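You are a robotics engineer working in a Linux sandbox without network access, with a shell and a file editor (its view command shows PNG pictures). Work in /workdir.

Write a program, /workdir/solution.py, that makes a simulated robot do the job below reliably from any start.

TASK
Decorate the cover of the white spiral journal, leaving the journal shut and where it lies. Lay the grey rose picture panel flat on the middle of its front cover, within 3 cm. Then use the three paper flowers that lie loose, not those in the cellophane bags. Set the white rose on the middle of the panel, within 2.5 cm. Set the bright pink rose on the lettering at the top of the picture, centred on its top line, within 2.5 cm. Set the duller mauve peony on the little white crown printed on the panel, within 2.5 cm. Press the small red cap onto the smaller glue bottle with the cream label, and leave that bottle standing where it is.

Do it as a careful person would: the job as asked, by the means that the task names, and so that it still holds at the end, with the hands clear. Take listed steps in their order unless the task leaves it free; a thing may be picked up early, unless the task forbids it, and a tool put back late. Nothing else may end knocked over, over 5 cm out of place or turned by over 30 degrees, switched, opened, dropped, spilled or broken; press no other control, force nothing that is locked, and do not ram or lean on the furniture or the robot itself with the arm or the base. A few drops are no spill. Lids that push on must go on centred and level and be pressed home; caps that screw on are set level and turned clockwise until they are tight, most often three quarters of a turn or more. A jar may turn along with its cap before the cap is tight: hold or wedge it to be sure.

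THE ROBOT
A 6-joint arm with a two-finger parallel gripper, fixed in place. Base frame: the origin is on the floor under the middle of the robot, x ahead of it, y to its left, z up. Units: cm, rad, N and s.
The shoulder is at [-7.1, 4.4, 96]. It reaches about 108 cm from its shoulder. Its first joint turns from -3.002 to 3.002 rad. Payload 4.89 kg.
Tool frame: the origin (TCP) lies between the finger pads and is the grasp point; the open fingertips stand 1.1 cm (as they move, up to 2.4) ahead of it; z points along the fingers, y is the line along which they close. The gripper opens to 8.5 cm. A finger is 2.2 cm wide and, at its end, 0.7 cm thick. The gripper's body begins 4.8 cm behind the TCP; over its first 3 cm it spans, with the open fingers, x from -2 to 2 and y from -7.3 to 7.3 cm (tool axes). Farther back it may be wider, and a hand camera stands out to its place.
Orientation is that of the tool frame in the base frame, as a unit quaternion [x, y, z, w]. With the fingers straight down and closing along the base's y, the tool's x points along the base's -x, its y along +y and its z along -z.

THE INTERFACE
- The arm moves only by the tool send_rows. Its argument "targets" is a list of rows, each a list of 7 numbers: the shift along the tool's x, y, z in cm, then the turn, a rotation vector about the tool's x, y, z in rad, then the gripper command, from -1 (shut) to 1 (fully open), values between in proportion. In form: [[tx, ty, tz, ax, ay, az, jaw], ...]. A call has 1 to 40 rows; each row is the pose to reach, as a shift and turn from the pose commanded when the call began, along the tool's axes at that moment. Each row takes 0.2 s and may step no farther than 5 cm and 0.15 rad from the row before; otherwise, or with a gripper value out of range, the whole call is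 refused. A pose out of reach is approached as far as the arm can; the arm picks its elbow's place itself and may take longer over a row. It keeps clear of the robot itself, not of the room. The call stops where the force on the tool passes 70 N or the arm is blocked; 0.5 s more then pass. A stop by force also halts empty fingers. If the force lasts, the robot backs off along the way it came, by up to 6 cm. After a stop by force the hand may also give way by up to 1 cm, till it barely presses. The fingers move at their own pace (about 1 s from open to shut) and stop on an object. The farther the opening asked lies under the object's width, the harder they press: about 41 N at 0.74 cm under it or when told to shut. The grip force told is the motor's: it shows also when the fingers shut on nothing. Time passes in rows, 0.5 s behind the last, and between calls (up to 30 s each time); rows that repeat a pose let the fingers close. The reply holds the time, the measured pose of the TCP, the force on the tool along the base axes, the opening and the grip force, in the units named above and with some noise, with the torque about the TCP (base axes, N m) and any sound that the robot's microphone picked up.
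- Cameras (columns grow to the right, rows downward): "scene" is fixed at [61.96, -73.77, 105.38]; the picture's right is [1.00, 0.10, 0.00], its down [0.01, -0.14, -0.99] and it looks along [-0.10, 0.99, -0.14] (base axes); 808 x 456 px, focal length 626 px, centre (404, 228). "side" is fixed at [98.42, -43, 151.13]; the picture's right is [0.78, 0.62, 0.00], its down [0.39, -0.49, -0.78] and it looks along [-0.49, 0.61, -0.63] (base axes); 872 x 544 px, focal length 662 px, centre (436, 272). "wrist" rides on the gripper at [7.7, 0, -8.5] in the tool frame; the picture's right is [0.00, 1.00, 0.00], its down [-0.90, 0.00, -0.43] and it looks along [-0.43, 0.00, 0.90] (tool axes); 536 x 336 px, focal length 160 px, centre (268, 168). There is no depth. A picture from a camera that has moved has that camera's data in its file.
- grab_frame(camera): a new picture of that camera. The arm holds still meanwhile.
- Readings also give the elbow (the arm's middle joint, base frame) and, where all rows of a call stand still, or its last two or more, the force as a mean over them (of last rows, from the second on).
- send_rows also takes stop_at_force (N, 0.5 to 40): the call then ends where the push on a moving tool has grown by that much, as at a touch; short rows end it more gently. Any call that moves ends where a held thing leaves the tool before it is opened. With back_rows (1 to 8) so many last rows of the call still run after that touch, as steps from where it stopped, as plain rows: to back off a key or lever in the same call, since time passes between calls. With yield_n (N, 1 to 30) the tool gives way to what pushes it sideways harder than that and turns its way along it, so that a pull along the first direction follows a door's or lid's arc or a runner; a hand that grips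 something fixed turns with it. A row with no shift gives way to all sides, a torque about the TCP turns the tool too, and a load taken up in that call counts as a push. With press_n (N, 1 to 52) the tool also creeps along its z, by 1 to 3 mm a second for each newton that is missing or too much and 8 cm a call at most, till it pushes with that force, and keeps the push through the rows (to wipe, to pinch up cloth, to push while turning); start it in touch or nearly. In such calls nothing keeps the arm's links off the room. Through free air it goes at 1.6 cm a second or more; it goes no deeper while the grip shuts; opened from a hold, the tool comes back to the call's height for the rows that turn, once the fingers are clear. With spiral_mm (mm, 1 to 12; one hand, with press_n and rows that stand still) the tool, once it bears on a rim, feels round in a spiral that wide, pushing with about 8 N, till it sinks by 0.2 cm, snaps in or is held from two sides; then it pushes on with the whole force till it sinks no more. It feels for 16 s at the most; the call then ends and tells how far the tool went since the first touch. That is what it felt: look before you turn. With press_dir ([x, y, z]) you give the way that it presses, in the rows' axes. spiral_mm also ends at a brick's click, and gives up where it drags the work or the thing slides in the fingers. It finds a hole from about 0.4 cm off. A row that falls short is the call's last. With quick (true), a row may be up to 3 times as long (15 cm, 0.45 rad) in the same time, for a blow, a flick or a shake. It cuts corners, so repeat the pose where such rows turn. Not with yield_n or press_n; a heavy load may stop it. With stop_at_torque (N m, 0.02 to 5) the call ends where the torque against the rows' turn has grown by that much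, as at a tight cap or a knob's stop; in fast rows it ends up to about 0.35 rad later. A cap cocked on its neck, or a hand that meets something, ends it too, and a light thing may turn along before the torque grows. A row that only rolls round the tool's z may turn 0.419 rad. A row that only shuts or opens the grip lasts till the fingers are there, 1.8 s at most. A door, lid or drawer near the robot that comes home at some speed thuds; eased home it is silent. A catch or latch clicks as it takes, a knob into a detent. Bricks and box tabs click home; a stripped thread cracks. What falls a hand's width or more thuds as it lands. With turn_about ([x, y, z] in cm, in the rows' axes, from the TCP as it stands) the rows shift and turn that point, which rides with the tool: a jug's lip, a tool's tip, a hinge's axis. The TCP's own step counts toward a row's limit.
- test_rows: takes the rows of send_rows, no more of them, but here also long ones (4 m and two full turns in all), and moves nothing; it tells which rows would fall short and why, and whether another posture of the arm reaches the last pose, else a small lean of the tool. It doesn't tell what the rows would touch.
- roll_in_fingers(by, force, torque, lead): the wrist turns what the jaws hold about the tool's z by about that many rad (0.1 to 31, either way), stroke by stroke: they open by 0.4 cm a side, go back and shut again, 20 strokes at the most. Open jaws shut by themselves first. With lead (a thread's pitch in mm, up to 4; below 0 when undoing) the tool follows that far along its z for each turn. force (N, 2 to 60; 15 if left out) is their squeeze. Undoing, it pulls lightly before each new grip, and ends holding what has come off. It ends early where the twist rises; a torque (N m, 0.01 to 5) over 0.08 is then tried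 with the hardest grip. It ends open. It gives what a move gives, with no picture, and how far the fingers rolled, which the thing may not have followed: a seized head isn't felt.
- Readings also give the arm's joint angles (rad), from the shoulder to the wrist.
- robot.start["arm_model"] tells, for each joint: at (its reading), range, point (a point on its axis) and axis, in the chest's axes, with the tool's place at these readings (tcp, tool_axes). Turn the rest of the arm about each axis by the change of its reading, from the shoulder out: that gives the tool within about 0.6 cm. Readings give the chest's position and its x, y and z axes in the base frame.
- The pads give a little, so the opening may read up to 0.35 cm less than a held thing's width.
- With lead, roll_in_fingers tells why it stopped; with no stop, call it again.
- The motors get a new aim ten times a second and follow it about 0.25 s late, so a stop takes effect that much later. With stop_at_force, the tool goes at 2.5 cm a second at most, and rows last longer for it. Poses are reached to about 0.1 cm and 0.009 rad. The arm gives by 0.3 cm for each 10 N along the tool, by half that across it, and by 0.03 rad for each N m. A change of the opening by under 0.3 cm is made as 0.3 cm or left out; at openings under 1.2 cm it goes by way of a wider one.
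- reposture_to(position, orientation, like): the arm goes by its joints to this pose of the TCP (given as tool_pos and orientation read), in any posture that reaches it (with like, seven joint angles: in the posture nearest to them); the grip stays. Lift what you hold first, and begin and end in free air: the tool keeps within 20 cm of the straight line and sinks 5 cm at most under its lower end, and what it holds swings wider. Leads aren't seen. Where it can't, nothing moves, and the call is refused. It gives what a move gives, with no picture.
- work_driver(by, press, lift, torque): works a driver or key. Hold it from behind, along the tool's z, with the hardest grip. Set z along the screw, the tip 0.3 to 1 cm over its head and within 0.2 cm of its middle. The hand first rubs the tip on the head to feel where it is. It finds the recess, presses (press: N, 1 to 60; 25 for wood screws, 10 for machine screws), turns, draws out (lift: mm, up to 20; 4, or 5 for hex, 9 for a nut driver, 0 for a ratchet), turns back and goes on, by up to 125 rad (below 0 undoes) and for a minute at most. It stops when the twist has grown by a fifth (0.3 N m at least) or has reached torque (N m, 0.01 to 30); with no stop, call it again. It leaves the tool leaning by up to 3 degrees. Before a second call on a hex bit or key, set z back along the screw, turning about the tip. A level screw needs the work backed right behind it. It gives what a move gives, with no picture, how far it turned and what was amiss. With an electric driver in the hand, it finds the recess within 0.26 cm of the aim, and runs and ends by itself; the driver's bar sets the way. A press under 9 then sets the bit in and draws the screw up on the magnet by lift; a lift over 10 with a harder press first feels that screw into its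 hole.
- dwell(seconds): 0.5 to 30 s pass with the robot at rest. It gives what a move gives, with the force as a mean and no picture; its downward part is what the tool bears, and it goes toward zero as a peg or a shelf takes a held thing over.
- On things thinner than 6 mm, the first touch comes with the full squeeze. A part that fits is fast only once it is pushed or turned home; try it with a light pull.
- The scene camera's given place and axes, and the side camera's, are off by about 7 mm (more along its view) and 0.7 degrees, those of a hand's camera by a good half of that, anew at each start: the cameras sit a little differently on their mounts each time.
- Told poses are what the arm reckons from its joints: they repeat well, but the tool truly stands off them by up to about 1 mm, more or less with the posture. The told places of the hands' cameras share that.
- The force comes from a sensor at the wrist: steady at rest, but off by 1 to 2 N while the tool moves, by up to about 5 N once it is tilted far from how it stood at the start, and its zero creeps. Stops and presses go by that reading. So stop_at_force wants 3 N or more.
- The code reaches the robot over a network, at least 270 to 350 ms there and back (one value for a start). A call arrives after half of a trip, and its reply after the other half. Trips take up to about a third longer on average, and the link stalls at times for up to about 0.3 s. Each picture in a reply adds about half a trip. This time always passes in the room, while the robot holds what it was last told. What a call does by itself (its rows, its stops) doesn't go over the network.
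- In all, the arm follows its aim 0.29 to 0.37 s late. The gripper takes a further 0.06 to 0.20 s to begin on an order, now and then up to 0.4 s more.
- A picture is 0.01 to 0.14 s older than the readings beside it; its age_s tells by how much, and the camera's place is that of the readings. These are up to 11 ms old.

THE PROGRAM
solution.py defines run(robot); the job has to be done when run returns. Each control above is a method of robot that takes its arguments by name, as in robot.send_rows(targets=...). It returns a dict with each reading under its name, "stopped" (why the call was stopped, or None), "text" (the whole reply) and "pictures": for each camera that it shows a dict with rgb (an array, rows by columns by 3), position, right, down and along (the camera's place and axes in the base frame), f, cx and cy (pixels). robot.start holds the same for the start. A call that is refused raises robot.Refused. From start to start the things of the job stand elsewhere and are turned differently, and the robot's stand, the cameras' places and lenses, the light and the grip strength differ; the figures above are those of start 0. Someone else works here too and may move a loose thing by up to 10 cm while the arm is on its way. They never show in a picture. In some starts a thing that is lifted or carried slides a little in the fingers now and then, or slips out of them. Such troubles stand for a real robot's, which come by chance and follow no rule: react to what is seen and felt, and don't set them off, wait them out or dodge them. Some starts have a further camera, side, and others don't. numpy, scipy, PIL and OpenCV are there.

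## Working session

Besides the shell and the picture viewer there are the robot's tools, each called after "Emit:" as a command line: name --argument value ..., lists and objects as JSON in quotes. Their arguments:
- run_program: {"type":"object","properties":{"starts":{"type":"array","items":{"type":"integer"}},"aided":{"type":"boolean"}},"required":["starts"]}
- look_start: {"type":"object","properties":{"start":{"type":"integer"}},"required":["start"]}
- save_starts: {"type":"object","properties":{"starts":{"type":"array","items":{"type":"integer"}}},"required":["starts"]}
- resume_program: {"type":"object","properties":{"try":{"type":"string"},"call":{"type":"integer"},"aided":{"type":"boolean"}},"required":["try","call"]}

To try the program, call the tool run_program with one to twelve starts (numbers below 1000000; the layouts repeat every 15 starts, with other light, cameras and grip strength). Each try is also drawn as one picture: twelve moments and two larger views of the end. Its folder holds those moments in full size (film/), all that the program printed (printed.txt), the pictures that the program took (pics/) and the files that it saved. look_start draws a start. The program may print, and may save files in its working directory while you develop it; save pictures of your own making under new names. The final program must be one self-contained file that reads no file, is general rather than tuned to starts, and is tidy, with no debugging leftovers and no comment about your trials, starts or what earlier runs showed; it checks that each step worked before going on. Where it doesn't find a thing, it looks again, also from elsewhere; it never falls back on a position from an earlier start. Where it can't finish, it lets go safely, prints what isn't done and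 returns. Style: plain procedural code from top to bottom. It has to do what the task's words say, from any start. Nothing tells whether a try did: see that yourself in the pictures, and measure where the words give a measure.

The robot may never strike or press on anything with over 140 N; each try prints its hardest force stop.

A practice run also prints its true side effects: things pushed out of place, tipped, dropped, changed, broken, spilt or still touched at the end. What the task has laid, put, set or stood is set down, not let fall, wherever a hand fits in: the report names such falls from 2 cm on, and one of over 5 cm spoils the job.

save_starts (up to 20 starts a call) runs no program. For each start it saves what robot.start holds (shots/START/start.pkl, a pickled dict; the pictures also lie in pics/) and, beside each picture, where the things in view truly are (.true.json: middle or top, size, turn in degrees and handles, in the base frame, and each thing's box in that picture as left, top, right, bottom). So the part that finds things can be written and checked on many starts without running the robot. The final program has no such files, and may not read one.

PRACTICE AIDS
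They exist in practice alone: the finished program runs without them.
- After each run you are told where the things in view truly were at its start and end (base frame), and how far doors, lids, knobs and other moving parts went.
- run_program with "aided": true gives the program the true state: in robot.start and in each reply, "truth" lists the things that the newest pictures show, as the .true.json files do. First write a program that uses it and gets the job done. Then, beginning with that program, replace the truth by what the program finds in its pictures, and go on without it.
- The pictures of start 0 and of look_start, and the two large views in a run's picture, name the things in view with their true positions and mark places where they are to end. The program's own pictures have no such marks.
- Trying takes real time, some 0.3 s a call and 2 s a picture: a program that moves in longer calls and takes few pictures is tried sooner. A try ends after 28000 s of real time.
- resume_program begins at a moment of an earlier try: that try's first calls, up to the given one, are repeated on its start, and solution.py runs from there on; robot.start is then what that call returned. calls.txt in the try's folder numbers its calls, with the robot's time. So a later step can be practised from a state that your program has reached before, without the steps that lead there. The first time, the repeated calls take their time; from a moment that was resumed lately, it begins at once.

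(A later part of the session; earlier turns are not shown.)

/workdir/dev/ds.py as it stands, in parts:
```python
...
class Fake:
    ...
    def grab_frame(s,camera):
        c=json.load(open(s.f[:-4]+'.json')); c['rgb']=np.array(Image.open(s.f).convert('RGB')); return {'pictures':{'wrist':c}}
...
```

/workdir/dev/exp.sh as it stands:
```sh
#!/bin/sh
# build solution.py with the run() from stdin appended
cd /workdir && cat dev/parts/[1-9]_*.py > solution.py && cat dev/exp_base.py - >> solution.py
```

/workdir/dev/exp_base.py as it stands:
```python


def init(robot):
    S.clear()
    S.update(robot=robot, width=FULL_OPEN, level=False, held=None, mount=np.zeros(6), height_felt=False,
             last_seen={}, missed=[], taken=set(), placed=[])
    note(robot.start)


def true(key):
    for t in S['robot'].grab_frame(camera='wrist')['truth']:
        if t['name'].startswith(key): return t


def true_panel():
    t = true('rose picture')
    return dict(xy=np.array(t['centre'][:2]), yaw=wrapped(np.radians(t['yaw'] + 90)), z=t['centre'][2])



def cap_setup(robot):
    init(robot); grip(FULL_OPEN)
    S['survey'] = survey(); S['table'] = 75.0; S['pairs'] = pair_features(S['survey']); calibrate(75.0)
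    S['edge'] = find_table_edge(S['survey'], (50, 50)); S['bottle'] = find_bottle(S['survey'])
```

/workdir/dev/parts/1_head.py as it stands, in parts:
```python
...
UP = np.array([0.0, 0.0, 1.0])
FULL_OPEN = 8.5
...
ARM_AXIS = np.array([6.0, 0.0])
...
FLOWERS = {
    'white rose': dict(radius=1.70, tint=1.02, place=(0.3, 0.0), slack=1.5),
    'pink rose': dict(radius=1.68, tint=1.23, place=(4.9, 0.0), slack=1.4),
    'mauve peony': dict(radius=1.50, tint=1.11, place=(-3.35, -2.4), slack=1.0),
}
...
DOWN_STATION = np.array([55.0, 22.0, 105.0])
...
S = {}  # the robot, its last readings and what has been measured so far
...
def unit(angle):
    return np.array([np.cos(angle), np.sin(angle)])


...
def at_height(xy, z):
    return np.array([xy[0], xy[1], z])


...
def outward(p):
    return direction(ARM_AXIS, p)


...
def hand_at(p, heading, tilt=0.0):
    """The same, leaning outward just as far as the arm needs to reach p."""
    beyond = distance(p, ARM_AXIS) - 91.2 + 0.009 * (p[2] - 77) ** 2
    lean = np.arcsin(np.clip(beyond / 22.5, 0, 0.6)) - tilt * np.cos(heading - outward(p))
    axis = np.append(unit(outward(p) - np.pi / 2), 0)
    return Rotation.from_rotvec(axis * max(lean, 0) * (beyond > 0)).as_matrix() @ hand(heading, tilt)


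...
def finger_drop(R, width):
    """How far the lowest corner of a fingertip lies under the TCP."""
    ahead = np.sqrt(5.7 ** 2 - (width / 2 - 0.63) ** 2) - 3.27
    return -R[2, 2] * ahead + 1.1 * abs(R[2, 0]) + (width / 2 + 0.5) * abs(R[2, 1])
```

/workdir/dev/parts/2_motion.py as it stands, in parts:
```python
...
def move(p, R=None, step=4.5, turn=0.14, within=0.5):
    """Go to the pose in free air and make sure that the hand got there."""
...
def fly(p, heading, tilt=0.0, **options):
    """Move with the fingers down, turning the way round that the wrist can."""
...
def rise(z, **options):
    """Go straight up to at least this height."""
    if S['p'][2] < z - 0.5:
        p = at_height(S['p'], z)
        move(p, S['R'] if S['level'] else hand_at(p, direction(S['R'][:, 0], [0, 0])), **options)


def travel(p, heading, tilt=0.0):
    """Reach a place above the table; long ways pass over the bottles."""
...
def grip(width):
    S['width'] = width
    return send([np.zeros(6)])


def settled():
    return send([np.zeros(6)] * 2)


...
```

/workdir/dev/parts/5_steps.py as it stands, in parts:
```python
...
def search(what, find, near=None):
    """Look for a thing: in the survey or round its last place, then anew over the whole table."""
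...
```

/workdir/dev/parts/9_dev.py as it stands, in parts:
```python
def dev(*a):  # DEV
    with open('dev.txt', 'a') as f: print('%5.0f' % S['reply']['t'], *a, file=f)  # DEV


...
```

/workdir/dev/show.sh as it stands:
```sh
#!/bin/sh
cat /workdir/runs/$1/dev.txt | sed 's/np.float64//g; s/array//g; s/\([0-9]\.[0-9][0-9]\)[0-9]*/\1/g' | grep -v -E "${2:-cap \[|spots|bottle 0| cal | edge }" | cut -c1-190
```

Emit:
run_program --starts '[2000,2001,2002,2003,2004,2005]'

```text
start 2000: the program ran to its end; ended at 476 s after 282 calls; force stops 0; side effects: none; picture: runs/060_start2000/film.png
truly, at the start (base frame, cm): rose picture panel middle [37.9, 53.4, 75.1], turned -90.0 degrees; front of the white journal top [91.0, 21.2, 77.0], turned -90.0 degrees; full-blown white paper rose middle [77.9, 37.5, 76.0], turned -90.0 degrees; full-blown pink paper rose middle [78.7, 40.8, 76.0], turned -90.0 degrees; back of the picture panel, along its top edge top [43.3, 53.4, 75.0], turned 90.0 degrees; paper peony middle [62.3, 39.9, 76.0], turned -90.0 degrees; lower right corner of the picture panel top [34.3, 50.6, 75.1], turned -90.0 degrees; paper glue bottle middle [47.9, 2.6, 80.6], turned 63.0 degrees; white card offcut middle [52.5, 58.0, 75.0], its own corners [[52.2, 63.0, 75.0], [51.5, 53.1, 75.0], [52.9, 53.0, 75.0], [53.6, 62.9, 75.0]], 100% lying open; black card offcut middle [56.5, 57.0, 75.0], its own corners [[54.5, 62.1, 75.0], [56.8, 51.5, 75.0], [58.5, 51.9, 75.0], [56.3, 62.5, 75.0]], 100% lying open; brown journal cover middle [63.0, 75.0, 76.7], turned to -0.0 degrees (shut 0.0, open 180.0); first chipboard page of the brown journal middle [63.0, 75.2, 76.5], turned to -0.0 degrees (shut 0.0, open 180.0)
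truly, at the end (base frame, cm): rose picture panel middle [91.0, 21.4, 77.1], turned -89.0 degrees; front of the white journal top [91.0, 21.2, 77.0], turned -90.0 degrees; full-blown white paper rose middle [91.5, 21.4, 78.0], turned -98.0 degrees; full-blown pink paper rose middle [95.9, 21.5, 78.0], turned -169.0 degrees; back of the picture panel, along its top edge top [96.4, 21.5, 77.0], turned 91.0 degrees; paper peony middle [88.0, 17.1, 78.0], turned -90.0 degrees; lower right corner of the picture panel top [87.4, 18.6, 77.2], turned -89.0 degrees; paper glue bottle middle [48.1, 2.7, 80.6], turned 63.0 degrees; red nozzle cap middle [48.1, 2.7, 85.7], turned -145.0 degrees; ivory paper rosebud middle [65.6, -2.6, 75.7], turned -12.0 degrees; small pale pink paper rose middle [66.6, -5.1, 75.9], turned 89.0 degrees; small pale pink paper rose middle [67.8, -2.2, 75.9], turned -120.0 degrees; gold stud middle [60.1, -12.9, 75.4], turned -90.0 degrees; small pale pink paper rose middle [69.6, -1.2, 76.4], turned 119.0 degrees; pale pink paper rosebud middle [68.9, -4.2, 75.8], turned 155.0 degrees; small ivory paper rose middle [71.3, -0.4, 75.8], turned 30.0 degrees
truly, parts that move: brown journal cover turns from 0 (shut) to 180 (open) degrees: -0 at the start, -0 to -0 on the way, -0 at the end; first chipboard page of the brown journal turns from 0 (shut) to 180 (open) degrees: -0 at the start, -0 to -0 on the way, -0 at the end; white journal cover turns from 0 (shut) to 180 (open) degrees: -0 at the start, -0 to -0 on the way, -0 at the end; first chipboard page of the white journal turns from 0 (shut) to 180 (open) degrees: -0 at the start, -0 to -0 on the way, -0 at the end; second chipboard page of the white journal turns from 0 (shut) to 180 (open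) degrees: -0 at the start, -0 to -0 on the way, -0 at the end; third chipboard page of the white journal turns from 0 (shut) to 180 (open) degrees: -0 at the start, -0 to -0 on the way, -0 at the end; fourth chipboard page of the white journal turns from 0 (shut) to 180 (open) degrees: -0 at the start, -0 to -0 on the way, -0 at the end; fifth chipboard page of the white journal turns from 0 (shut) to 180 (open) degrees: -0 at the start, -0 to -0 on the way, -0 at the end
All done.

start 2001: the program ran to its end; ended at 457 s after 268 calls; force stops 0; side effects: none; picture: runs/060_start2001/film.png
truly, at the start (base frame, cm): rose picture panel middle [41.0, 52.8, 75.1], turned -90.0 degrees; front of the white journal top [96.0, 21.2, 77.0], turned -90.0 degrees; full-blown white paper rose middle [82.9, 37.5, 76.0], turned -90.0 degrees; full-blown pink paper rose middle [83.7, 40.8, 76.0], turned -90.0 degrees; back of the picture panel, along its top edge top [46.4, 52.8, 75.0], turned 90.0 degrees; paper peony middle [64.4, 36.9, 76.0], turned -90.0 degrees; lower right corner of the picture panel top [37.4, 50.0, 75.1], turned -90.0 degrees; paper glue bottle middle [36.1, 0.0, 80.6], turned -90.0 degrees; red nozzle cap middle [49.0, -5.0, 76.4], turned -90.0 degrees; small pale pink paper rose middle [71.6, -5.1, 75.9], turned 89.0 degrees; tacky glue bottle middle [72.0, -28.0, 81.5], turned 85.0 degrees; ivory paper rosebud middle [70.6, -2.6, 75.7], turned -12.0 degrees; small pale pink paper rose middle [72.8, -2.2, 75.9], turned -120.0 degrees; pale pink paper rosebud middle [73.9, -4.2, 75.8], turned 155.0 degrees; small pale pink paper rose middle [75.0, -6.2, 75.9], turned 96.0 degrees; small pale pink paper rose middle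 [74.6, -1.2, 76.4], turned 119.0 degrees
truly, at the end (base frame, cm): rose picture panel middle [96.8, 21.5, 77.1], turned -90.0 degrees; front of the white journal top [96.0, 21.2, 77.0], turned -90.0 degrees; full-blown white paper rose middle [97.2, 21.6, 78.0], turned -130.0 degrees; full-blown pink paper rose middle [101.9, 21.6, 78.0], turned 179.0 degrees; back of the picture panel, along its top edge top [102.2, 21.5, 77.0], turned 90.0 degrees; paper peony middle [93.5, 17.2, 78.0], turned -88.0 degrees; lower right corner of the picture panel top [93.2, 18.7, 77.2], turned -90.0 degrees; paper glue bottle middle [36.1, 0.0, 80.6], turned -75.0 degrees; red nozzle cap middle [36.1, 0.0, 85.7], turned 149.0 degrees; ivory paper rosebud middle [70.6, -2.6, 75.7], turned -12.0 degrees; small pale pink paper rose middle [71.6, -5.1, 75.9], turned 89.0 degrees; small pale pink paper rose middle [72.8, -2.2, 75.9], turned -120.0 degrees
truly, parts that move: white journal cover turns from 0 (shut) to 180 (open) degrees: -0 at the start, -0 to -0 on the way, -0 at the end; first chipboard page of the white journal turns from 0 (shut) to 180 (open) degrees: -0 at the start, -0 to -0 on the way, -0 at the end; second chipboard page of the white journal turns from 0 (shut) to 180 (open) degrees: -0 at the start, -0 to -0 on the way, -0 at the end; third chipboard page of the white journal turns from 0 (shut) to 180 (open) degrees: -0 at the start, -0 to -0 on the way, -0 at the end; fourth chipboard page of the white journal turns from 0 (shut) to 180 (open) degrees: -0 at the start, -0 to -0 on the way, -0 at the end; fifth chipboard page of the white journal turns from 0 (shut) to 180 (open) degrees: -0 at the start, -0 to -0 on the way, -0 at the end; sixth chipboard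 page of the white journal turns from 0 (shut) to 180 (open) degrees: -0 at the start, -0 to -0 on the way, -0 at the end; seventh chipboard page of the white journal turns from 0 (shut) to 180 (open) degrees: -0 at the start, -0 to -0 on the way, -0 at the end
All done.

start 2002: the program ran to its end; ended at 437 s after 270 calls; force stops 0; side effects: none; picture: runs/060_start2002/film.png
truly, at the start (base frame, cm): rose picture panel middle [40.1, 54.9, 75.1], turned -90.0 degrees; front of the white journal top [96.0, 21.2, 77.0], turned -90.0 degrees; full-blown white paper rose middle [82.9, 37.5, 76.0], turned -90.0 degrees; full-blown pink paper rose middle [83.7, 40.8, 76.0], turned -90.0 degrees; back of the picture panel, along its top edge top [45.5, 54.9, 75.0], turned 90.0 degrees; paper peony middle [92.4, 37.4, 76.0], turned -90.0 degrees; lower right corner of the picture panel top [36.5, 52.1, 75.1], turned -90.0 degrees; paper glue bottle middle [31.0, 13.0, 80.6], turned -178.0 degrees; card sheet middle [70.9, 21.1, 75.2], its own corners [[56.6, 31.8, 75.2], [57.2, 9.8, 75.2], [85.2, 10.5, 75.2], [84.6, 32.5, 75.2]], 100% lying open; red nozzle cap middle [49.0, -5.0, 76.4], turned -90.0 degrees; craft mat middle [79.2, 15.9, 75.1], turned -90.0 degrees
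truly, at the end (base frame, cm): rose picture panel middle [95.9, 21.4, 77.1], turned -90.0 degrees; front of the white journal top [96.0, 21.2, 77.0], turned -90.0 degrees; full-blown white paper rose middle [96.2, 21.5, 78.0], turned -129.0 degrees; full-blown pink paper rose middle [100.8, 21.6, 78.0], turned -175.0 degrees; back of the picture panel, along its top edge top [101.2, 21.5, 77.0], turned 90.0 degrees; paper peony middle [91.6, 17.0, 78.0], turned -113.0 degrees; lower right corner of the picture panel top [92.3, 18.6, 77.2], turned -90.0 degrees; paper glue bottle middle [31.1, 12.9, 80.6], turned -178.0 degrees; red nozzle cap middle [31.1, 12.9, 85.7], turned -61.0 degrees
truly, parts that move: white journal cover turns from 0 (shut) to 180 (open) degrees: -0 at the start, -0 to -0 on the way, -0 at the end; first chipboard page of the white journal turns from 0 (shut) to 180 (open) degrees: -0 at the start, -0 to -0 on the way, -0 at the end; second chipboard page of the white journal turns from 0 (shut) to 180 (open) degrees: -0 at the start, -0 to -0 on the way, -0 at the end; third chipboard page of the white journal turns from 0 (shut) to 180 (open) degrees: -0 at the start, -0 to -0 on the way, -0 at the end; fourth chipboard page of the white journal turns from 0 (shut) to 180 (open) degrees: -0 at the start, -0 to -0 on the way, -0 at the end; fifth chipboard page of the white journal turns from 0 (shut) to 180 (open) degrees: -0 at the start, -0 to -0 on the way, -0 at the end; sixth chipboard page of the white journal turns from 0 (shut) to 180 (open) degrees: -0 at the start, -0 to -0 on the way, -0 at the end; seventh chipboard page of the white journal turns from 0 (shut) to 180 (open) degrees: -0 at the start, -0 to -0 on the way, -0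 at the end
All done.

start 2003: the program ran to its end; ended at 516 s after 324 calls; force stops 0; side effects: none; picture: runs/060_start2003/film.png
truly, at the start (base frame, cm): rose picture panel middle [38.4, 49.5, 75.1], turned -90.0 degrees; front of the white journal top [96.0, 16.2, 77.0], turned -90.0 degrees; full-blown white paper rose middle [82.9, 32.5, 76.0], turned -90.0 degrees; full-blown pink paper rose middle [83.7, 35.8, 76.0], turned -90.0 degrees; back of the picture panel, along its top edge top [43.8, 49.5, 75.0], turned 90.0 degrees; paper peony middle [66.9, 35.1, 76.0], turned -90.0 degrees; lower right corner of the picture panel top [34.8, 46.7, 75.1], turned -90.0 degrees; paper glue bottle middle [41.9, 9.1, 80.6], turned 149.0 degrees; card sheet middle [70.9, 16.1, 75.2], its own corners [[56.6, 26.8, 75.2], [57.2, 4.8, 75.2], [85.2, 5.5, 75.2], [84.6, 27.5, 75.2]], 100% lying open; craft mat middle [79.2, 10.9, 75.1], turned -90.0 degrees; lace border strip middle [80.2, 8.0, 75.3], its own corners [[82.9, 13.4, 75.3], [74.4, 6.7, 75.3], [77.5, 2.7, 75.3], [86.0, 9.4, 75.3]], 100% lying open; red nozzle cap middle [49.0, -10.0, 76.4], turned -90.0 degrees
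truly, at the end (base frame, cm): rose picture panel middle [96.2, 16.3, 77.1], turned -90.0 degrees; front of the white journal top [96.0, 16.2, 77.0], turned -90.0 degrees; full-blown white paper rose middle [96.6, 16.2, 78.0], turned -128.0 degrees; full-blown pink paper rose middle [101.2, 16.5, 78.0], turned -179.0 degrees; back of the picture panel, along its top edge top [101.6, 16.4, 77.0], turned 90.0 degrees; paper peony middle [93.8, 12.3, 78.0], turned -56.0 degrees; lower right corner of the picture panel top [92.6, 13.5, 77.2], turned -90.0 degrees; paper glue bottle middle [41.9, 9.3, 80.6], turned 149.0 degrees; red nozzle cap middle [41.9, 9.3, 85.7], turned -64.0 degrees; card sheet middle [70.9, 16.1, 75.2], its own corners [[56.6, 26.8, 75.2], [57.2, 4.8, 75.2], [85.2, 5.5, 75.2], [84.6, 27.5, 75.2]], 100% lying open; ivory paper rosebud middle [70.6, -7.6, 75.7], turned -12.0 degrees; small pale pink paper rose middle [72.8, -7.2, 75.9], turned -120.0 degrees; small pale pink paper rose middle [71.6, -10.1, 75.9], turned 89.0 degrees; small pale pink paper rose middle [74.6, -6.2, 76.4], turned 119.0 degrees; pale pink paper rosebud middle [73.9, -9.2, 75.8], turned 155.0 degrees; small ivory paper rose middle [76.3, -5.4, 75.8], turned 30.0 degrees
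truly, parts that move: brown journal cover turns from 0 (shut) to 180 (open) degrees: -0 at the start, -0 to -0 on the way, -0 at the end; first chipboard page of the brown journal turns from 0 (shut) to 180 (open) degrees: -0 at the start, -0 to -0 on the way, -0 at the end; white journal cover turns from 0 (shut) to 180 (open) degrees: -0 at the start, -0 to -0 on the way, -0 at the end; first chipboard page of the white journal turns from 0 (shut) to 180 (open) degrees: -0 at the start, -0 to -0 on the way, -0 at the end; second chipboard page of the white journal turns from 0 (shut) to 180 (open) degrees: -0 at the start, -0 to -0 on the way, -0 at the end; third chipboard page of the white journal turns from 0 (shut) to 180 (open) degrees: -0 at the start, -0 to -0 on the way, -0 at the end; fourth chipboard page of the white journal turns from 0 (shut) to 180 (open) degrees: -0 at the start, -0 to -0 on the way, -0 at the end; fifth chipboard page of the white journal turns from 0 (shut) to 180 (open) degrees: -0 at the start, -0 to -0 on the way, -0 at the end
Trouble: the pink rose is not in the fingers
All done.

start 2004: the program ran to its end; ended at 689 s after 410 calls; force stops 0; side effects: none; picture: runs/060_start2004/film.png
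truly, at the start (base frame, cm): rose picture panel middle [39.7, 52.6, 75.1], turned -90.0 degrees; front of the white journal top [96.0, 21.2, 77.0], turned -90.0 degrees; full-blown white paper rose middle [84.0, 35.3, 76.0], turned 48.0 degrees; full-blown pink paper rose middle [83.7, 40.8, 76.0], turned -90.0 degrees; back of the picture panel, along its top edge top [45.1, 52.6, 75.0], turned 90.0 degrees; paper peony middle [65.0, 40.5, 76.0], turned -90.0 degrees; lower right corner of the picture panel top [36.1, 49.8, 75.1], turned -90.0 degrees; paper glue bottle middle [43.7, -5.8, 80.6], turned -21.0 degrees
truly, at the end (base frame, cm): rose picture panel middle [96.1, 21.4, 77.1], turned -90.0 degrees; front of the white journal top [96.0, 21.2, 77.0], turned -90.0 degrees; full-blown white paper rose middle [96.4, 21.4, 78.0], turned 45.0 degrees; full-blown pink paper rose middle [101.2, 21.6, 78.0], turned -174.0 degrees; back of the picture panel, along its top edge top [101.5, 21.4, 77.0], turned 90.0 degrees; paper peony middle [93.1, 17.1, 78.0], turned -90.0 degrees; lower right corner of the picture panel top [92.5, 18.6, 77.2], turned -90.0 degrees; paper glue bottle middle [43.8, -5.7, 80.6], turned -21.0 degrees; red nozzle cap middle [43.8, -5.7, 85.7], turned 51.0 degrees; ivory paper rosebud middle [70.6, -2.6, 75.7], turned -12.0 degrees; small pale pink paper rose middle [71.6, -5.1, 75.9], turned 89.0 degrees; small pale pink paper rose middle [72.8, -2.2, 75.9], turned -120.0 degrees; pale pink paper rosebud middle [73.9, -4.2, 75.8], turned 155.0 degrees; small pale pink paper rose middle [74.6, -1.2, 76.4], turned 119.0 degrees; small pale pink paper rose middle [75.0, -6.2, 75.9], turned 96.0 degrees; medium pale pink paper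 rose middle [76.0, -3.4, 76.0], turned -117.0 degrees
truly, parts that move: white journal cover turns from 0 (shut) to 180 (open) degrees: -0 at the start, -0 to -0 on the way, -0 at the end; first chipboard page of the white journal turns from 0 (shut) to 180 (open) degrees: -0 at the start, -0 to -0 on the way, -0 at the end; second chipboard page of the white journal turns from 0 (shut) to 180 (open) degrees: -0 at the start, -0 to -0 on the way, -0 at the end; third chipboard page of the white journal turns from 0 (shut) to 180 (open) degrees: -0 at the start, -0 to -0 on the way, -0 at the end; fourth chipboard page of the white journal turns from 0 (shut) to 180 (open) degrees: -0 at the start, -0 to -0 on the way, -0 at the end; fifth chipboard page of the white journal turns from 0 (shut) to 180 (open) degrees: -0 at the start, -0 to -0 on the way, -0 at the end; sixth chipboard page of the white journal turns from 0 (shut) to 180 (open) degrees: -0 at the start, -0 to -0 on the way, -0 at the end; seventh chipboard page of the white journal turns from 0 (shut) to 180 (open) degrees: -0 at the start, -0 to -0 on the way, -0 at the end
Trouble: the pink rose is not in the fingers
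Trouble: the pink rose is not in the fingers
Trouble: the pink rose is not in the fingers
All done.

start 2005: the program ran to its end; ended at 576 s after 351 calls; force stops 0; side effects: rose white broken; picture: runs/060_start2005/film.png
truly, at the start (base frame, cm): rose picture panel middle [46.0, 54.0, 75.1], turned -90.0 degrees; front of the white journal top [96.0, 21.2, 77.0], turned -90.0 degrees; full-blown white paper rose middle [82.9, 37.5, 76.0], turned -90.0 degrees; full-blown pink paper rose middle [83.7, 40.8, 76.0], turned -90.0 degrees; back of the picture panel, along its top edge top [51.4, 54.0, 75.0], turned 90.0 degrees; paper peony middle [60.4, 40.8, 76.0], turned -90.0 degrees; lower right corner of the picture panel top [42.4, 51.2, 75.1], turned -90.0 degrees; paper glue bottle middle [37.5, -8.1, 80.6], turned 132.0 degrees
truly, at the end (base frame, cm): rose picture panel middle [97.1, 21.3, 77.1], turned -91.0 degrees; front of the white journal top [96.0, 21.2, 77.0], turned -90.0 degrees; full-blown white paper rose middle [97.5, 21.4, 78.0], turned -128.0 degrees; full-blown pink paper rose middle [102.1, 21.5, 78.0], turned -176.0 degrees; back of the picture panel, along its top edge top [102.5, 21.3, 77.0], turned 89.0 degrees; paper peony middle [95.2, 17.8, 78.0], turned -37.0 degrees; lower right corner of the picture panel top [93.5, 18.6, 77.2], turned -91.0 degrees; paper glue bottle middle [37.6, -8.2, 80.6], turned 133.0 degrees; red nozzle cap middle [37.6, -8.2, 85.7], turned 46.0 degrees; ivory paper rosebud middle [70.6, -2.6, 75.7], turned -12.0 degrees; small pale pink paper rose middle [71.6, -5.1, 75.9], turned 89.0 degrees; small pale pink paper rose middle [72.8, -2.2, 75.9], turned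 -120.0 degrees; pale pink paper rosebud middle [73.9, -4.2, 75.8], turned 155.0 degrees; tacky glue bottle middle [72.0, -28.0, 81.5], turned 85.0 degrees; small pale pink paper rose middle [74.6, -1.2, 76.4], turned 119.0 degrees; small pale pink paper rose middle [75.0, -6.2, 75.9], turned 96.0 degrees
truly, parts that move: white journal cover turns from 0 (shut) to 180 (open) degrees: -0 at the start, -0 to -0 on the way, -0 at the end; first chipboard page of the white journal turns from 0 (shut) to 180 (open) degrees: -0 at the start, -0 to -0 on the way, -0 at the end; second chipboard page of the white journal turns from 0 (shut) to 180 (open) degrees: -0 at the start, -0 to -0 on the way, -0 at the end; third chipboard page of the white journal turns from 0 (shut) to 180 (open) degrees: -0 at the start, -0 to -0 on the way, -0 at the end; fourth chipboard page of the white journal turns from 0 (shut) to 180 (open) degrees: -0 at the start, -0 to -0 on the way, -0 at the end; fifth chipboard page of the white journal turns from 0 (shut) to 180 (open) degrees: -0 at the start, -0 to -0 on the way, -0 at the end; sixth chipboard page of the white journal turns from 0 (shut) to 180 (open) degrees: -0 at the start, -0 to -0 on the way, -0 at the end; seventh chipboard page of the white journal turns from 0 (shut) to 180 (open) degrees: -0 at the start, -0 to -0 on the way, -0 at the end
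Trouble: the mauve peony is not in the fingers
Trouble: the mauve peony is no longer where it was seen
All done.
```

```bash
cd /workdir/dev; sh show.sh 060_start2005 'cap|spots|bottle| cal | edge |cover|panel|slid|touch'; echo; sh show.sh 060_start2004 'cap|spots|bottle| cal | edge |cover|panel|slid|touch|head|white|peony'; ls ../runs/060_start2005
```

```text
  176   white rose [([82.8, 37.7], 0.52), ([82.8, 37.6], 0.48), ([82.8, 37.5], 0.72)] of 3
  186    head (([-0.11, -0.04]), 1.64, 0.91, 1.03)
  190    head (([-0.11, -0.33]), 1.65, 0.72, 1.06)
  192    head (([-0.2 , -0.35]), 1.64, 0.72, 1.05)
  192  grasp white rose [82.81 37.54 77.94] 53 [-0.6, 0.3, 0.1] 
  198    close 3.25 0.0 3.33
  204    close 2.93 0.5 2.91
  210    close 2.61 3.3 2.68
  217    close 2.76 0.5 2.76
  224    close 2.44 3.1 2.68
  231    close 2.59 1.7 2.55
  235    hold white rose [82.8  37.54 78.01] 2.55 1.0 
  241    hold white rose [82.82 37.53 82.23] 2.55 1.3 
  249    hold white rose [97.04 21.29 82.86] 2.55 1.0 
  255    hold white rose [97.03 21.32 80.42] 2.55 1.1 
  268  change 0.62 [[97.4, 21.5]] far 0.02
  268  goal [97.45 21.42] 
  268   pink rose [([83.7, 40.9], 0.47), ([83.7, 40.8], 0.52), ([83.7, 40.7], 0.6)] of 3
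  278    head (([-0.1 , -0.16]), 1.64, 1.0, 1.22)
  282    head (([-0.12, -0.35]), 1.69, 0.94, 1.26)
  284    head (([-0.13, -0.41]), 1.69, 0.88, 1.29)
  284  grasp pink rose [83.61 40.8  77.82] 88 [-0.3, 0.6, 0.8] 
  290    close 3.21 0.1 3.25
  296    close 2.89 1.4 2.76
  301    hold pink rose [83.63 40.82 77.88] 2.76 1.6 
  307    hold pink rose [83.63 40.81 82.21] 2.76 0.8 
  315    hold pink rose [101.12  21.19  82.96] 2.76 1.0 
  321    hold pink rose [101.18  21.3   80.6 ] 2.76 1.3 
  334  change 0.73 [[101.9, 21.8]] far 0.06
  334  goal [102.05  21.41] 
  334   mauve peony [([60.5, 42.6], 0.64), ([60.3, 42.8], 0.79), ([60.3, 42.7], 0.82)] of 3
  344    head (([-0.08, -0.06]), 1.51, 1.0, 1.12)
  348    head (([ 0.1 , -0.05]), 1.54, 1.0, 1.14)
  350    head (([ 0.1 , -0.02]), 1.61, 1.0, 1.14)
  350  grasp mauve peony [60.32 42.72 77.87] -13 [0.5, -0.3, 1.5] 
  356    close 2.85 0.1 2.89
  362    close 2.53 1.1 2.55
  367    hold mauve peony [60.31 42.72 77.9 ] 2.55 0.9 
  373    hold mauve peony [60.33 42.69 82.2 ] 2.55 1.3 
  376 STOP [87.28 23.76 82.59] 2.47 0.0 stopped in row 12: the held thing left the tool; the commanded pose is now the measured one
  386    LOST mauve peony [87.28 23.76 82.56] 2.21 0.0 
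  386 TROUBLE the mauve peony is not in the fingers
  406  change 0.05 [] far 0.05
  406  goal [93.8  19.04] 
  415   mauve peony [([76.5, 32.6], 0.87), ([76.4, 32.7], 0.91)] of 2
  420    head (([ 0.12, -0.12]), 1.51, 0.81, 1.16)
  424    head (([0.76, 0.32]), 1.57, 0.53, 1.11)
  426    head (([0.98, 0.63]), 1.62, 0.5, 1.09)
  426 TROUBLE the mauve peony is no longer where it was seen
  438  change 0.09 [] far 0.09
  438  goal [93.8  19.04] 
  446   mauve peony [([76.6, 32.7], 0.42), ([76.5, 32.6], 0.76)] of 2
  452    head (([-0.1 , -0.07]), 1.54, 0.84, 1.14)
  456    head (([0.98, 0.54]), 1.62, 0.56, 1.09)
  458    head (([0.96, 0.5 ]), 1.55, 0.41, 1.1)
  458  grasp mauve peony [76.57 32.7  77.89] 28 [0.1, -1.0, 1.0] 
  464    close 2.85 0.1 2.89
  470    close 2.53 0.9 2.52
  474    hold mauve peony [76.55 32.7  77.88] 2.52 0.8 
  481    hold mauve peony [76.55 32.68 82.23] 2.52 0.4 
  488    hold mauve peony [93.84 19.16 82.63] 2.52 0.8 
  494    hold mauve peony [93.8  19.07 80.14] 2.52 1.1 
  509  change 0.47 [[93.9, 19.1]] far 0.07
  509  goal [93.8  19.04] 

  189    close 3.25 0.1 3.28
  195    close 2.93 0.4 2.92
  201    close 2.61 2.1 2.66
  238  change 0.61 [[96.4, 21.3]] far 0.01
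  238  goal [96.41 21.37] 
  238   pink rose [([83.7, 40.7], 0.67), ([83.7, 40.7], 0.72), ([83.7, 40.6], 0.75)] of 3
  255  grasp pink rose [83.61 40.68 77.88] 88 [0.6, 0.3, -0.1] 
  262    close 3.21 0.1 3.24
  268    close 2.89 0.7 2.92
  274    close 2.57 2.1 2.66
  278    hold pink rose [83.61 40.68 77.92] 2.66 2.4 
  285    hold pink rose [83.63 40.68 82.2 ] 2.66 1.9 
  288 STOP [97.35 24.55 82.78] 2.59 0.2 stopped in row 9: the held thing left the tool; the commanded pose is now the measured one
  298    LOST pink rose [97.35 24.56 82.77] 2.27 0.1 
  298 TROUBLE the pink rose is not in the fingers
  320  change 0.50 [[94.0, 28.5]] far 0.50
  320  goal [101.01  21.39] 
  333  grasp pink rose [93.96 28.44 79.87] 18 [0.3, 0.2, 0.2] 
  339    close 3.21 0.1 3.24
  345    close 2.89 1.1 2.88
  350    hold pink rose [93.96 28.44 79.9 ] 2.88 1.3 
  351 STOP [93.86 28.44 82.1 ] 2.84 0.0 stopped in row 2: the held thing left the tool; the commanded pose is now the measured one
  361    LOST pink rose [93.86 28.44 82.08] 2.52 0.0 
  361 TROUBLE the pink rose is not in the fingers
  385  change 0.64 [[94.2, 28.2]] far 0.64
  385  goal [101.01  21.39] 
  398  grasp pink rose [94.11 28.13 79.78] 18 [0.5, 0.5, 0.3] 
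  404    close 3.21 0.4 3.2
  410    close 2.89 0.5 2.92
  416    close 2.57 2.6 2.63
  423    close 2.72 2.1 2.77
  428    hold pink rose [94.1  28.16 79.87] 2.77 2.3 
  429 STOP [94.11 28.16 82.18] 2.66 0.1 stopped in row 2: the held thing left the tool; the commanded pose is now the measured one
  439    LOST pink rose [94.11 28.16 82.18] 2.38 0.2 
  439 TROUBLE the pink rose is not in the fingers
  464  change 0.69 [[94.3, 28.0]] far 0.69
  464  goal [101.01  21.39] 
  478  grasp pink rose [94.23 27.95 79.8 ] 18 [0.6, 0.8, 0.4] 
  484    close 3.21 0.0 3.24
  490    close 2.89 0.8 2.74
  496    close 2.57 1.3 2.63
  500    hold pink rose [94.24 27.95 79.86] 2.63 1.7 
  507    hold pink rose [94.23 27.96 82.16] 2.63 1.5 
  513    hold pink rose [100.39  21.25  82.89] 2.63 1.0 
  520    hold pink rose [100.37  21.27  80.51] 2.63 0.6 
  537  change 0.71 [[100.9, 21.9]] far 0.07
  537  goal [101.01  21.39] 
  560    close 2.85 0.2 2.84
  566    close 2.53 0.8 2.59
  572    close 2.21 2.8 2.27
  579    close 2.36 1.7 2.41
  617  change 0.51 [[93.1, 19.2]] far 0.05
  617  goal [92.77 18.95] 
calls.txt
dev.txt
film
film.png
pics
printed.txt
solution.py
```

```bash
cd /workdir/runs/060_start2005; head -3 calls.txt; awk -F'[ =]+' '1' calls.txt | grep -n -E "19[0-9]\.|2[0-5][0-9]\." | cut -c1-220 | head -70; cat printed.txt | head
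```

```text
1 1.1 s send_rows
2 2.7 s send_rows
3 5.8 s send_rows
97:97 190.1 s grab_frame
98:98 191.7 s send_rows
99:99 192.0 s grab_frame
100:100 193.7 s send_rows
101:101 195.1 s send_rows
102:102 196.6 s send_rows
103:103 198.0 s send_rows
104:104 199.9 s send_rows
105:105 201.3 s send_rows
106:106 202.7 s send_rows
107:107 204.1 s send_rows
108:108 205.9 s send_rows
109:109 207.1 s send_rows
110:110 208.3 s send_rows
111:111 209.8 s send_rows
112:112 211.2 s send_rows
113:113 212.6 s send_rows
114:114 214.0 s send_rows
115:115 215.4 s send_rows
116:116 216.9 s send_rows
117:117 218.7 s send_rows
118:118 220.8 s send_rows
119:119 222.2 s send_rows
120:120 223.6 s send_rows
121:121 225.0 s send_rows
122:122 226.7 s send_rows
123:123 228.2 s send_rows
124:124 229.6 s send_rows
125:125 231.0 s send_rows
126:126 232.4 s send_rows
127:127 233.8 s send_rows
128:128 235.2 s send_rows
129:129 236.8 s send_rows
130:130 237.1 s grab_frame
131:131 238.7 s send_rows
132:132 240.1 s send_rows
133:133 241.4 s send_rows
134:134 244.1 s send_rows
135:135 244.4 s grab_frame
136:136 246.0 s send_rows
137:137 247.4 s send_rows
138:138 248.7 s send_rows
139:139 250.3 s send_rows
140:140 250.6 s grab_frame
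141:141 252.2 s send_rows
142:142 253.6 s send_rows
143:143 255.0 s send_rows
144:144 256.6 s send_rows
145:145 258.2 s send_rows
Trouble: the mauve peony is not in the fingers
Trouble: the mauve peony is no longer where it was seen
All done.
```

```bash
cd /workdir/runs; for d in $(ls | awk -F_ '$1>=30'); do [ -f $d/dev.txt ] && python3 - $d <<'P'
import sys,re
d=sys.argv[1]
seq=[];name=None
out=[]
for l in open(d+'/dev.txt'):
    m=re.search(r' grasp (\w+)',l)
    if m:
        if seq: out.append((name,seq))
        name=m.group(1);seq=[]
    m=re.search(r'close ([\d.]+) ([\d.]+) ([\d.]+)',l)
    if m: seq.append('%s:%s(%s)'%m.groups())
if seq: out.append((name,seq))
for n,s in out:
    if max(float(re.search(r':([\d.]+)',x).group(1)) for x in s)>2.4: print(d,n,' '.join(s))
P
done
```

```text
034_start1 white 3.25:0.0(3.19) 2.93:0.4(2.89) 2.61:3.5(2.62) 2.76:2.0(2.74)
034_start1 mauve 2.85:0.1(2.81) 2.53:0.6(2.51) 2.21:4.9(2.55) 2.36:2.3(2.36)
045_start26 mauve 2.85:0.0(2.85) 2.53:0.3(2.55) 2.21:3.2(2.17) 2.36:0.9(2.39)
045_start27 white 3.25:0.1(3.27) 2.93:0.7(3.0) 2.61:3.8(2.6) 2.76:1.0(2.75)
045_start28 white 3.25:0.5(3.07) 2.93:2.7(2.96) 3.08:0.8(3.07)
052_start1000 mauve 2.85:0.0(2.88) 2.53:0.7(2.52) 2.21:2.6(2.25) 2.36:1.7(2.4)
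052_start1000 mauve 2.85:0.1(2.88) 2.53:0.5(2.55) 2.21:2.7(2.25) 2.36:1.6(2.33)
052_start1020 white 3.25:0.1(3.29) 2.93:0.4(2.92) 2.61:2.9(2.52) 2.76:1.8(2.64)
052_start1020 pink 3.21:0.0(3.24) 2.89:0.7(2.95) 2.57:2.8(2.52) 2.72:1.6(2.56)
052_start1027 pink 3.21:0.1(3.21) 2.89:0.8(2.93) 2.57:2.6(2.65) 2.72:1.8(2.76)
052_start1027 mauve 2.85:0.1(2.88) 2.53:0.4(2.6) 2.21:2.6(2.2) 2.36:1.2(2.39)
060_start2000 pink 3.21:0.0(3.2) 2.89:0.8(2.92) 2.57:2.5(2.52) 2.72:1.0(2.72)
060_start2000 mauve 2.85:0.2(2.84) 2.53:0.7(2.56) 2.21:4.9(2.24) 2.36:1.1(2.4)
060_start2003 pink 3.21:0.4(3.23) 2.89:0.4(2.95) 2.57:2.7(2.56) 2.72:1.0(2.76)
060_start2004 pink 3.21:0.4(3.2) 2.89:0.5(2.92) 2.57:2.6(2.63) 2.72:2.1(2.77)
060_start2004 mauve 2.85:0.2(2.84) 2.53:0.8(2.59) 2.21:2.8(2.27) 2.36:1.7(2.41)
060_start2005 white 3.25:0.0(3.33) 2.93:0.5(2.91) 2.61:3.3(2.68) 2.76:0.5(2.76) 2.44:3.1(2.68) 2.59:1.7(2.55)
```

```bash
cd /workdir; cat > solution.py <<'E'
def run(robot):
    print(robot.start['text'][:700])
E
```

```text
(no output)
```

Emit:
resume_program --try "060_start2005" --call 116

```text
start 2005: the program ran to its end; ended at 217 s after 0 calls; force stops 0; side effects: rose white is still touched; picture: runs/061_start2005/film.png
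truly, at the start (base frame, cm): rose picture panel middle [46.0, 54.0, 75.1], turned -90.0 degrees; front of the white journal top [96.0, 21.2, 77.0], turned -90.0 degrees; full-blown white paper rose middle [82.9, 37.5, 76.0], turned -90.0 degrees; full-blown pink paper rose middle [83.7, 40.8, 76.0], turned -90.0 degrees; back of the picture panel, along its top edge top [51.4, 54.0, 75.0], turned 90.0 degrees; paper peony middle [60.4, 40.8, 76.0], turned -90.0 degrees; lower right corner of the picture panel top [42.4, 51.2, 75.1], turned -90.0 degrees; paper glue bottle middle [37.5, -8.1, 80.6], turned 132.0 degrees
truly, at the end (base frame, cm): rose picture panel middle [97.1, 21.3, 77.1], turned -91.0 degrees; front of the white journal top [96.0, 21.2, 77.0], turned -90.0 degrees; full-blown white paper rose middle [83.0, 37.4, 76.0], turned -89.0 degrees; full-blown pink paper rose middle [83.7, 40.8, 76.0], turned -90.0 degrees; back of the picture panel, along its top edge top [102.5, 21.3, 77.0], turned 89.0 degrees; paper peony middle [60.4, 40.8, 76.0], turned -90.0 degrees; lower right corner of the picture panel top [93.5, 18.6, 77.2], turned -91.0 degrees; paper glue bottle middle [37.5, -8.1, 80.6], turned 132.0 degrees; large cream paper rose middle [81.0, 44.5, 76.1], turned -33.0 degrees; large deep pink paper rose middle [84.3, 44.8, 76.1], turned -90.0 degrees; medium deep pink paper rose middle [87.3, 45.1, 76.0], turned -59.0 degrees; bag of deep pink roses middle [84.2, 47.4, 75.8]; large cream paper rose middle [82.3, 48.4, 75.9], turned -106.0 degrees; large deep pink paper rose middle [85.3, 48.3, 75.9], turned 96.0 degrees; small pale pink paper rose middle [88.2, 48.5, 75.7], turned 15.0 degrees; empty cellophane bag middle [95.4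, 47.8, 75.4]
truly, parts that move: white journal cover turns from 0 (shut) to 180 (open) degrees: -0 at the start, -0 to -0 on the way, -0 at the end; first chipboard page of the white journal turns from 0 (shut) to 180 (open) degrees: -0 at the start, -0 to -0 on the way, -0 at the end; second chipboard page of the white journal turns from 0 (shut) to 180 (open) degrees: -0 at the start, -0 to -0 on the way, -0 at the end; third chipboard page of the white journal turns from 0 (shut) to 180 (open) degrees: -0 at the start, -0 to -0 on the way, -0 at the end; fourth chipboard page of the white journal turns from 0 (shut) to 180 (open) degrees: -0 at the start, -0 to -0 on the way, -0 at the end; fifth chipboard page of the white journal turns from 0 (shut) to 180 (open) degrees: -0 at the start, -0 to -0 on the way, -0 at the end; sixth chipboard page of the white journal turns from 0 (shut) to 180 (open) degrees: -0 at the start, -0 to -0 on the way, -0 at the end; seventh chipboard page of the white journal turns from 0 (shut) to 180 (open) degrees: -0 at the start, -0 to -0 on the way, -0 at the end
t: 216.9
tool_pos: [82.82, 37.55, 77.98]
orientation: [-0.446, 0.895, 0.0, 0.001]
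contact_force: [-0.6, 0.2, 0.0]
mean force: [-0.46, 0.14, 0.07]
moment: [-0.02, -0.08, 0.04]
gripper_width: 2.76
grip_force: 0.5
joint angles: [0.297, 1.087, 0.0, 0.836, 1.925, 1.571, -0.628]
elbow: [41.8, 11.69, 115.69]
joints allow a turn about the tool's z of: [3.665, -2.443]
chest position: [-0.02, -0.01, 96.01]
chest axes: [[1.0, 0.0, 0.0], [0.0, 1.0, 0.0], [0.0, 0.0, 1.0]]
```

```bash
cd /workdir; cat solution.py
```

```text
def run(robot):
    print(robot.start['text'][:700])
```

Emit:
resume_program --try "060_start2005" --call 120

```text
start 2005: the program ran to its end; ended at 224 s after 0 calls; force stops 0; side effects: rose white broken; rose white is still touched; picture: runs/062_start2005/film.png
truly, at the start (base frame, cm): rose picture panel middle [46.0, 54.0, 75.1], turned -90.0 degrees; front of the white journal top [96.0, 21.2, 77.0], turned -90.0 degrees; full-blown white paper rose middle [82.9, 37.5, 76.0], turned -90.0 degrees; full-blown pink paper rose middle [83.7, 40.8, 76.0], turned -90.0 degrees; back of the picture panel, along its top edge top [51.4, 54.0, 75.0], turned 90.0 degrees; paper peony middle [60.4, 40.8, 76.0], turned -90.0 degrees; lower right corner of the picture panel top [42.4, 51.2, 75.1], turned -90.0 degrees; paper glue bottle middle [37.5, -8.1, 80.6], turned 132.0 degrees
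truly, at the end (base frame, cm): rose picture panel middle [97.1, 21.3, 77.1], turned -91.0 degrees; front of the white journal top [96.0, 21.2, 77.0], turned -90.0 degrees; full-blown white paper rose middle [83.0, 37.4, 76.0], turned -87.0 degrees; full-blown pink paper rose middle [83.7, 40.8, 76.0], turned -90.0 degrees; back of the picture panel, along its top edge top [102.5, 21.3, 77.0], turned 89.0 degrees; paper peony middle [60.4, 40.8, 76.0], turned -90.0 degrees; lower right corner of the picture panel top [93.5, 18.6, 77.2], turned -91.0 degrees; paper glue bottle middle [37.5, -8.1, 80.6], turned 132.0 degrees; large cream paper rose middle [81.0, 44.5, 76.1], turned -33.0 degrees; large deep pink paper rose middle [84.3, 44.8, 76.1], turned -90.0 degrees; medium deep pink paper rose middle [87.3, 45.1, 76.0], turned -59.0 degrees; bag of deep pink roses middle [84.2, 47.4, 75.8]; large cream paper rose middle [82.3, 48.4, 75.9], turned -106.0 degrees; large deep pink paper rose middle [85.3, 48.3, 75.9], turned 96.0 degrees; small pale pink paper rose middle [88.2, 48.5, 75.7], turned 15.0 degrees; empty cellophane bag middle [95.4, 47.8, 75.4]
t: 223.6
tool_pos: [82.82, 37.55, 78.0]
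orientation: [-0.446, 0.895, 0.0, 0.001]
contact_force: [-0.5, 0.0, -0.1]
mean force: [-0.5, 0.09, -0.06]
moment: [0.0, -0.07, 0.03]
gripper_width: 2.68
grip_force: 8.2
joint angles: [0.297, 1.087, 0.0, 0.836, 1.925, 1.571, -0.628]
elbow: [41.8, 11.69, 115.69]
joints allow a turn about the tool's z of: [3.665, -2.443]
chest position: [-0.02, -0.01, 96.01]
chest axes: [[1.0, 0.0, 0.0], [0.0, 1.0, 0.0], [0.0, 0.0, 1.0]]
stopped in row 2: the held thing left the tool; the commanded pose is now the measured one
```

```bash
cd /workdir/dev; sh exp.sh <<'E'
def show(r): print(r['t'], r['tool_pos'], r['gripper_width'], r['grip_force'], r['contact_force'], r['stopped'], [l for l in r['text'].split('\n')[12:] if 'chest' not in l])
def run(robot):
    init(robot)
    show(grip(2.44))
    for _ in range(6): show(settled())
E
```

```text
(no output)
```

Emit:
resume_program --try "060_start2005" --call 116

```text
start 2005: the program ran to its end; ended at 228 s after 7 calls; force stops 0; side effects: rose white broken; rose white is still touched; picture: runs/063_start2005/film.png
truly, at the start (base frame, cm): rose picture panel middle [46.0, 54.0, 75.1], turned -90.0 degrees; front of the white journal top [96.0, 21.2, 77.0], turned -90.0 degrees; full-blown white paper rose middle [82.9, 37.5, 76.0], turned -90.0 degrees; full-blown pink paper rose middle [83.7, 40.8, 76.0], turned -90.0 degrees; back of the picture panel, along its top edge top [51.4, 54.0, 75.0], turned 90.0 degrees; paper peony middle [60.4, 40.8, 76.0], turned -90.0 degrees; lower right corner of the picture panel top [42.4, 51.2, 75.1], turned -90.0 degrees; paper glue bottle middle [37.5, -8.1, 80.6], turned 132.0 degrees
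truly, at the end (base frame, cm): rose picture panel middle [97.1, 21.3, 77.1], turned -91.0 degrees; front of the white journal top [96.0, 21.2, 77.0], turned -90.0 degrees; full-blown white paper rose middle [83.0, 37.4, 76.0], turned -87.0 degrees; full-blown pink paper rose middle [83.7, 40.8, 76.0], turned -90.0 degrees; back of the picture panel, along its top edge top [102.5, 21.3, 77.0], turned 89.0 degrees; paper peony middle [60.4, 40.8, 76.0], turned -90.0 degrees; lower right corner of the picture panel top [93.5, 18.6, 77.2], turned -91.0 degrees; paper glue bottle middle [37.5, -8.1, 80.6], turned 132.0 degrees; large cream paper rose middle [81.0, 44.5, 76.1], turned -33.0 degrees; large deep pink paper rose middle [84.3, 44.8, 76.1], turned -90.0 degrees; medium deep pink paper rose middle [87.3, 45.1, 76.0], turned -59.0 degrees; bag of deep pink roses middle [84.2, 47.4, 75.8]; large cream paper rose middle [82.3, 48.4, 75.9], turned -106.0 degrees; large deep pink paper rose middle [85.3, 48.3, 75.9], turned 96.0 degrees; small pale pink paper rose middle [88.2, 48.5, 75.7], turned 15.0 degrees; empty cellophane bag middle [95.4, 47.8, 75.4]
218.7 [82.81, 37.55, 77.99] 2.73 9.8 [-0.4, 0.0, -0.1] stopped in row 1: the held thing left the tool; the commanded pose is now the measured one ['stopped in row 1: the held thing left the tool; the commanded pose is now the measured one']
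220.8 [82.81, 37.55, 78.0] 2.81 0.1 [-0.7, 0.2, -0.1] None []
222.2 [82.82, 37.55, 78.0] 3.17 0.9 [-0.3, 0.0, 0.0] stopped in row 2: the held thing left the tool; the commanded pose is now the measured one ['stopped in row 2: the held thing left the tool; the commanded pose is now the measured one']
223.6 [82.82, 37.55, 78.0] 2.68 8.2 [-0.5, 0.0, -0.1] stopped in row 2: the held thing left the tool; the commanded pose is now the measured one ['stopped in row 2: the held thing left the tool; the commanded pose is now the measured one']
225.0 [82.82, 37.55, 78.01] 2.52 1.6 [-0.6, 0.1, -0.2] None []
226.4 [82.82, 37.55, 78.01] 2.52 1.8 [-0.5, 0.0, 0.1] None []
227.8 [82.82, 37.55, 78.01] 2.52 1.5 [-0.6, 0.0, 0.0] None []
```

```bash
cd /workdir/dev; cat exp_slip.py | head -40; cat > exp_sweep.py <<'E'
def run(robot):
    init(robot); S['table'] = 75.0; S['cover'] = dict(xy=np.array([200., 0]), yaw=0)
    rise(100); fly(at_height(ARM_AXIS + 55 * unit(outward(S['p'])), DOWN_STATION[2]), 0); fly(DOWN_STATION, 0)
    rng = np.random.default_rng(int(abs(robot.start['tool_pos'][0] * 100)))
    grip(FULL_OPEN); travel(np.array([70., 40, 105]), 0)
    things = robot.grab_frame(camera='wrist')['truth']
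    for name, key in (('white rose', 'full-blown white'), ('pink rose', 'full-blown pink'), ('mauve peony', 'paper peony')):
        t = [t for t in things if t['name'].startswith(key)][0]
        xy = np.array(t['centre'][:2]); radius = FLOWERS[name]['radius']; floor = 75.2
        if name == 'mauve peony': xy = xy + 1.9 * unit(np.radians(t['yaw'] + 180))
        heading = {'white rose': np.radians(rng.uniform(50, 110)), 'pink rose': np.radians(rng.uniform(75, 100)), 'mauve peony': rng.uniform(-0.5, 0.5)}[name]
        grip(2 * radius + 1.5)
        R = hand_at(at_height(xy, floor + 7), heading)
        p = at_height(xy - 1.8 * R[:2, 2], floor + 0.35 + finger_drop(R, 1.6 * radius))
        travel(p + 8 * UP, heading); move(p, R, step=2, within=0.15)
        dev(name, round(np.degrees(heading)), t['yaw'])
        for k in range(8):
            w = 2 * radius - 0.15 - 0.13 * k
            grip(w + 0.5); rs = [grip(w)] + [settled() for _ in range(3)]
            dev('  %.2f' % w, ' '.join('%.1f' % r['grip_force'] for r in rs), '|', ' '.join('%.2f' % r['gripper_width'] for r in rs), 'LEFT' * any(r['stopped'] for r in rs))
        grip(2 * radius + 1.5); move(S['p'] + 6 * UP)
E
sh exp.sh < exp_sweep.py
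```

```text
def run(robot):
    init(robot)
    real_move = move
    attempt(study_table)
    bx = S['bottle']
    table = TABLE
    at = S['edge'] + table[min(table, key=lambda k: distance(k, bx))] - 6
    state = dict(done=False)

    def slipping(p, R=None, step=4.5, turn=0.14, within=0.5):
        if not state['done'] and S['held'] and p[0] > at:
            state['done'] = True
            k = (at - S['p'][0]) / (p[0] - S['p'][0])
            Rk = S['R'] @ Rotation.from_rotvec(k * remaining(p, R)[1]).as_matrix()
            real_move(S['p'] + k * (p - S['p']), Rk, step, turn, within)
            grip(6); stroke(S["p"] - 7 * S["R"][:, 2] * [1, 1, 0], step=4); grip(0)
            check_hold()
        real_move(p, R, step, turn, within)
    globals()['move'] = slipping
    for _ in range(3):
        try:
            let_go(); lay_panel(); print('laid'); break
        except Trouble as t: print(t)
    attempt(withdraw)
```

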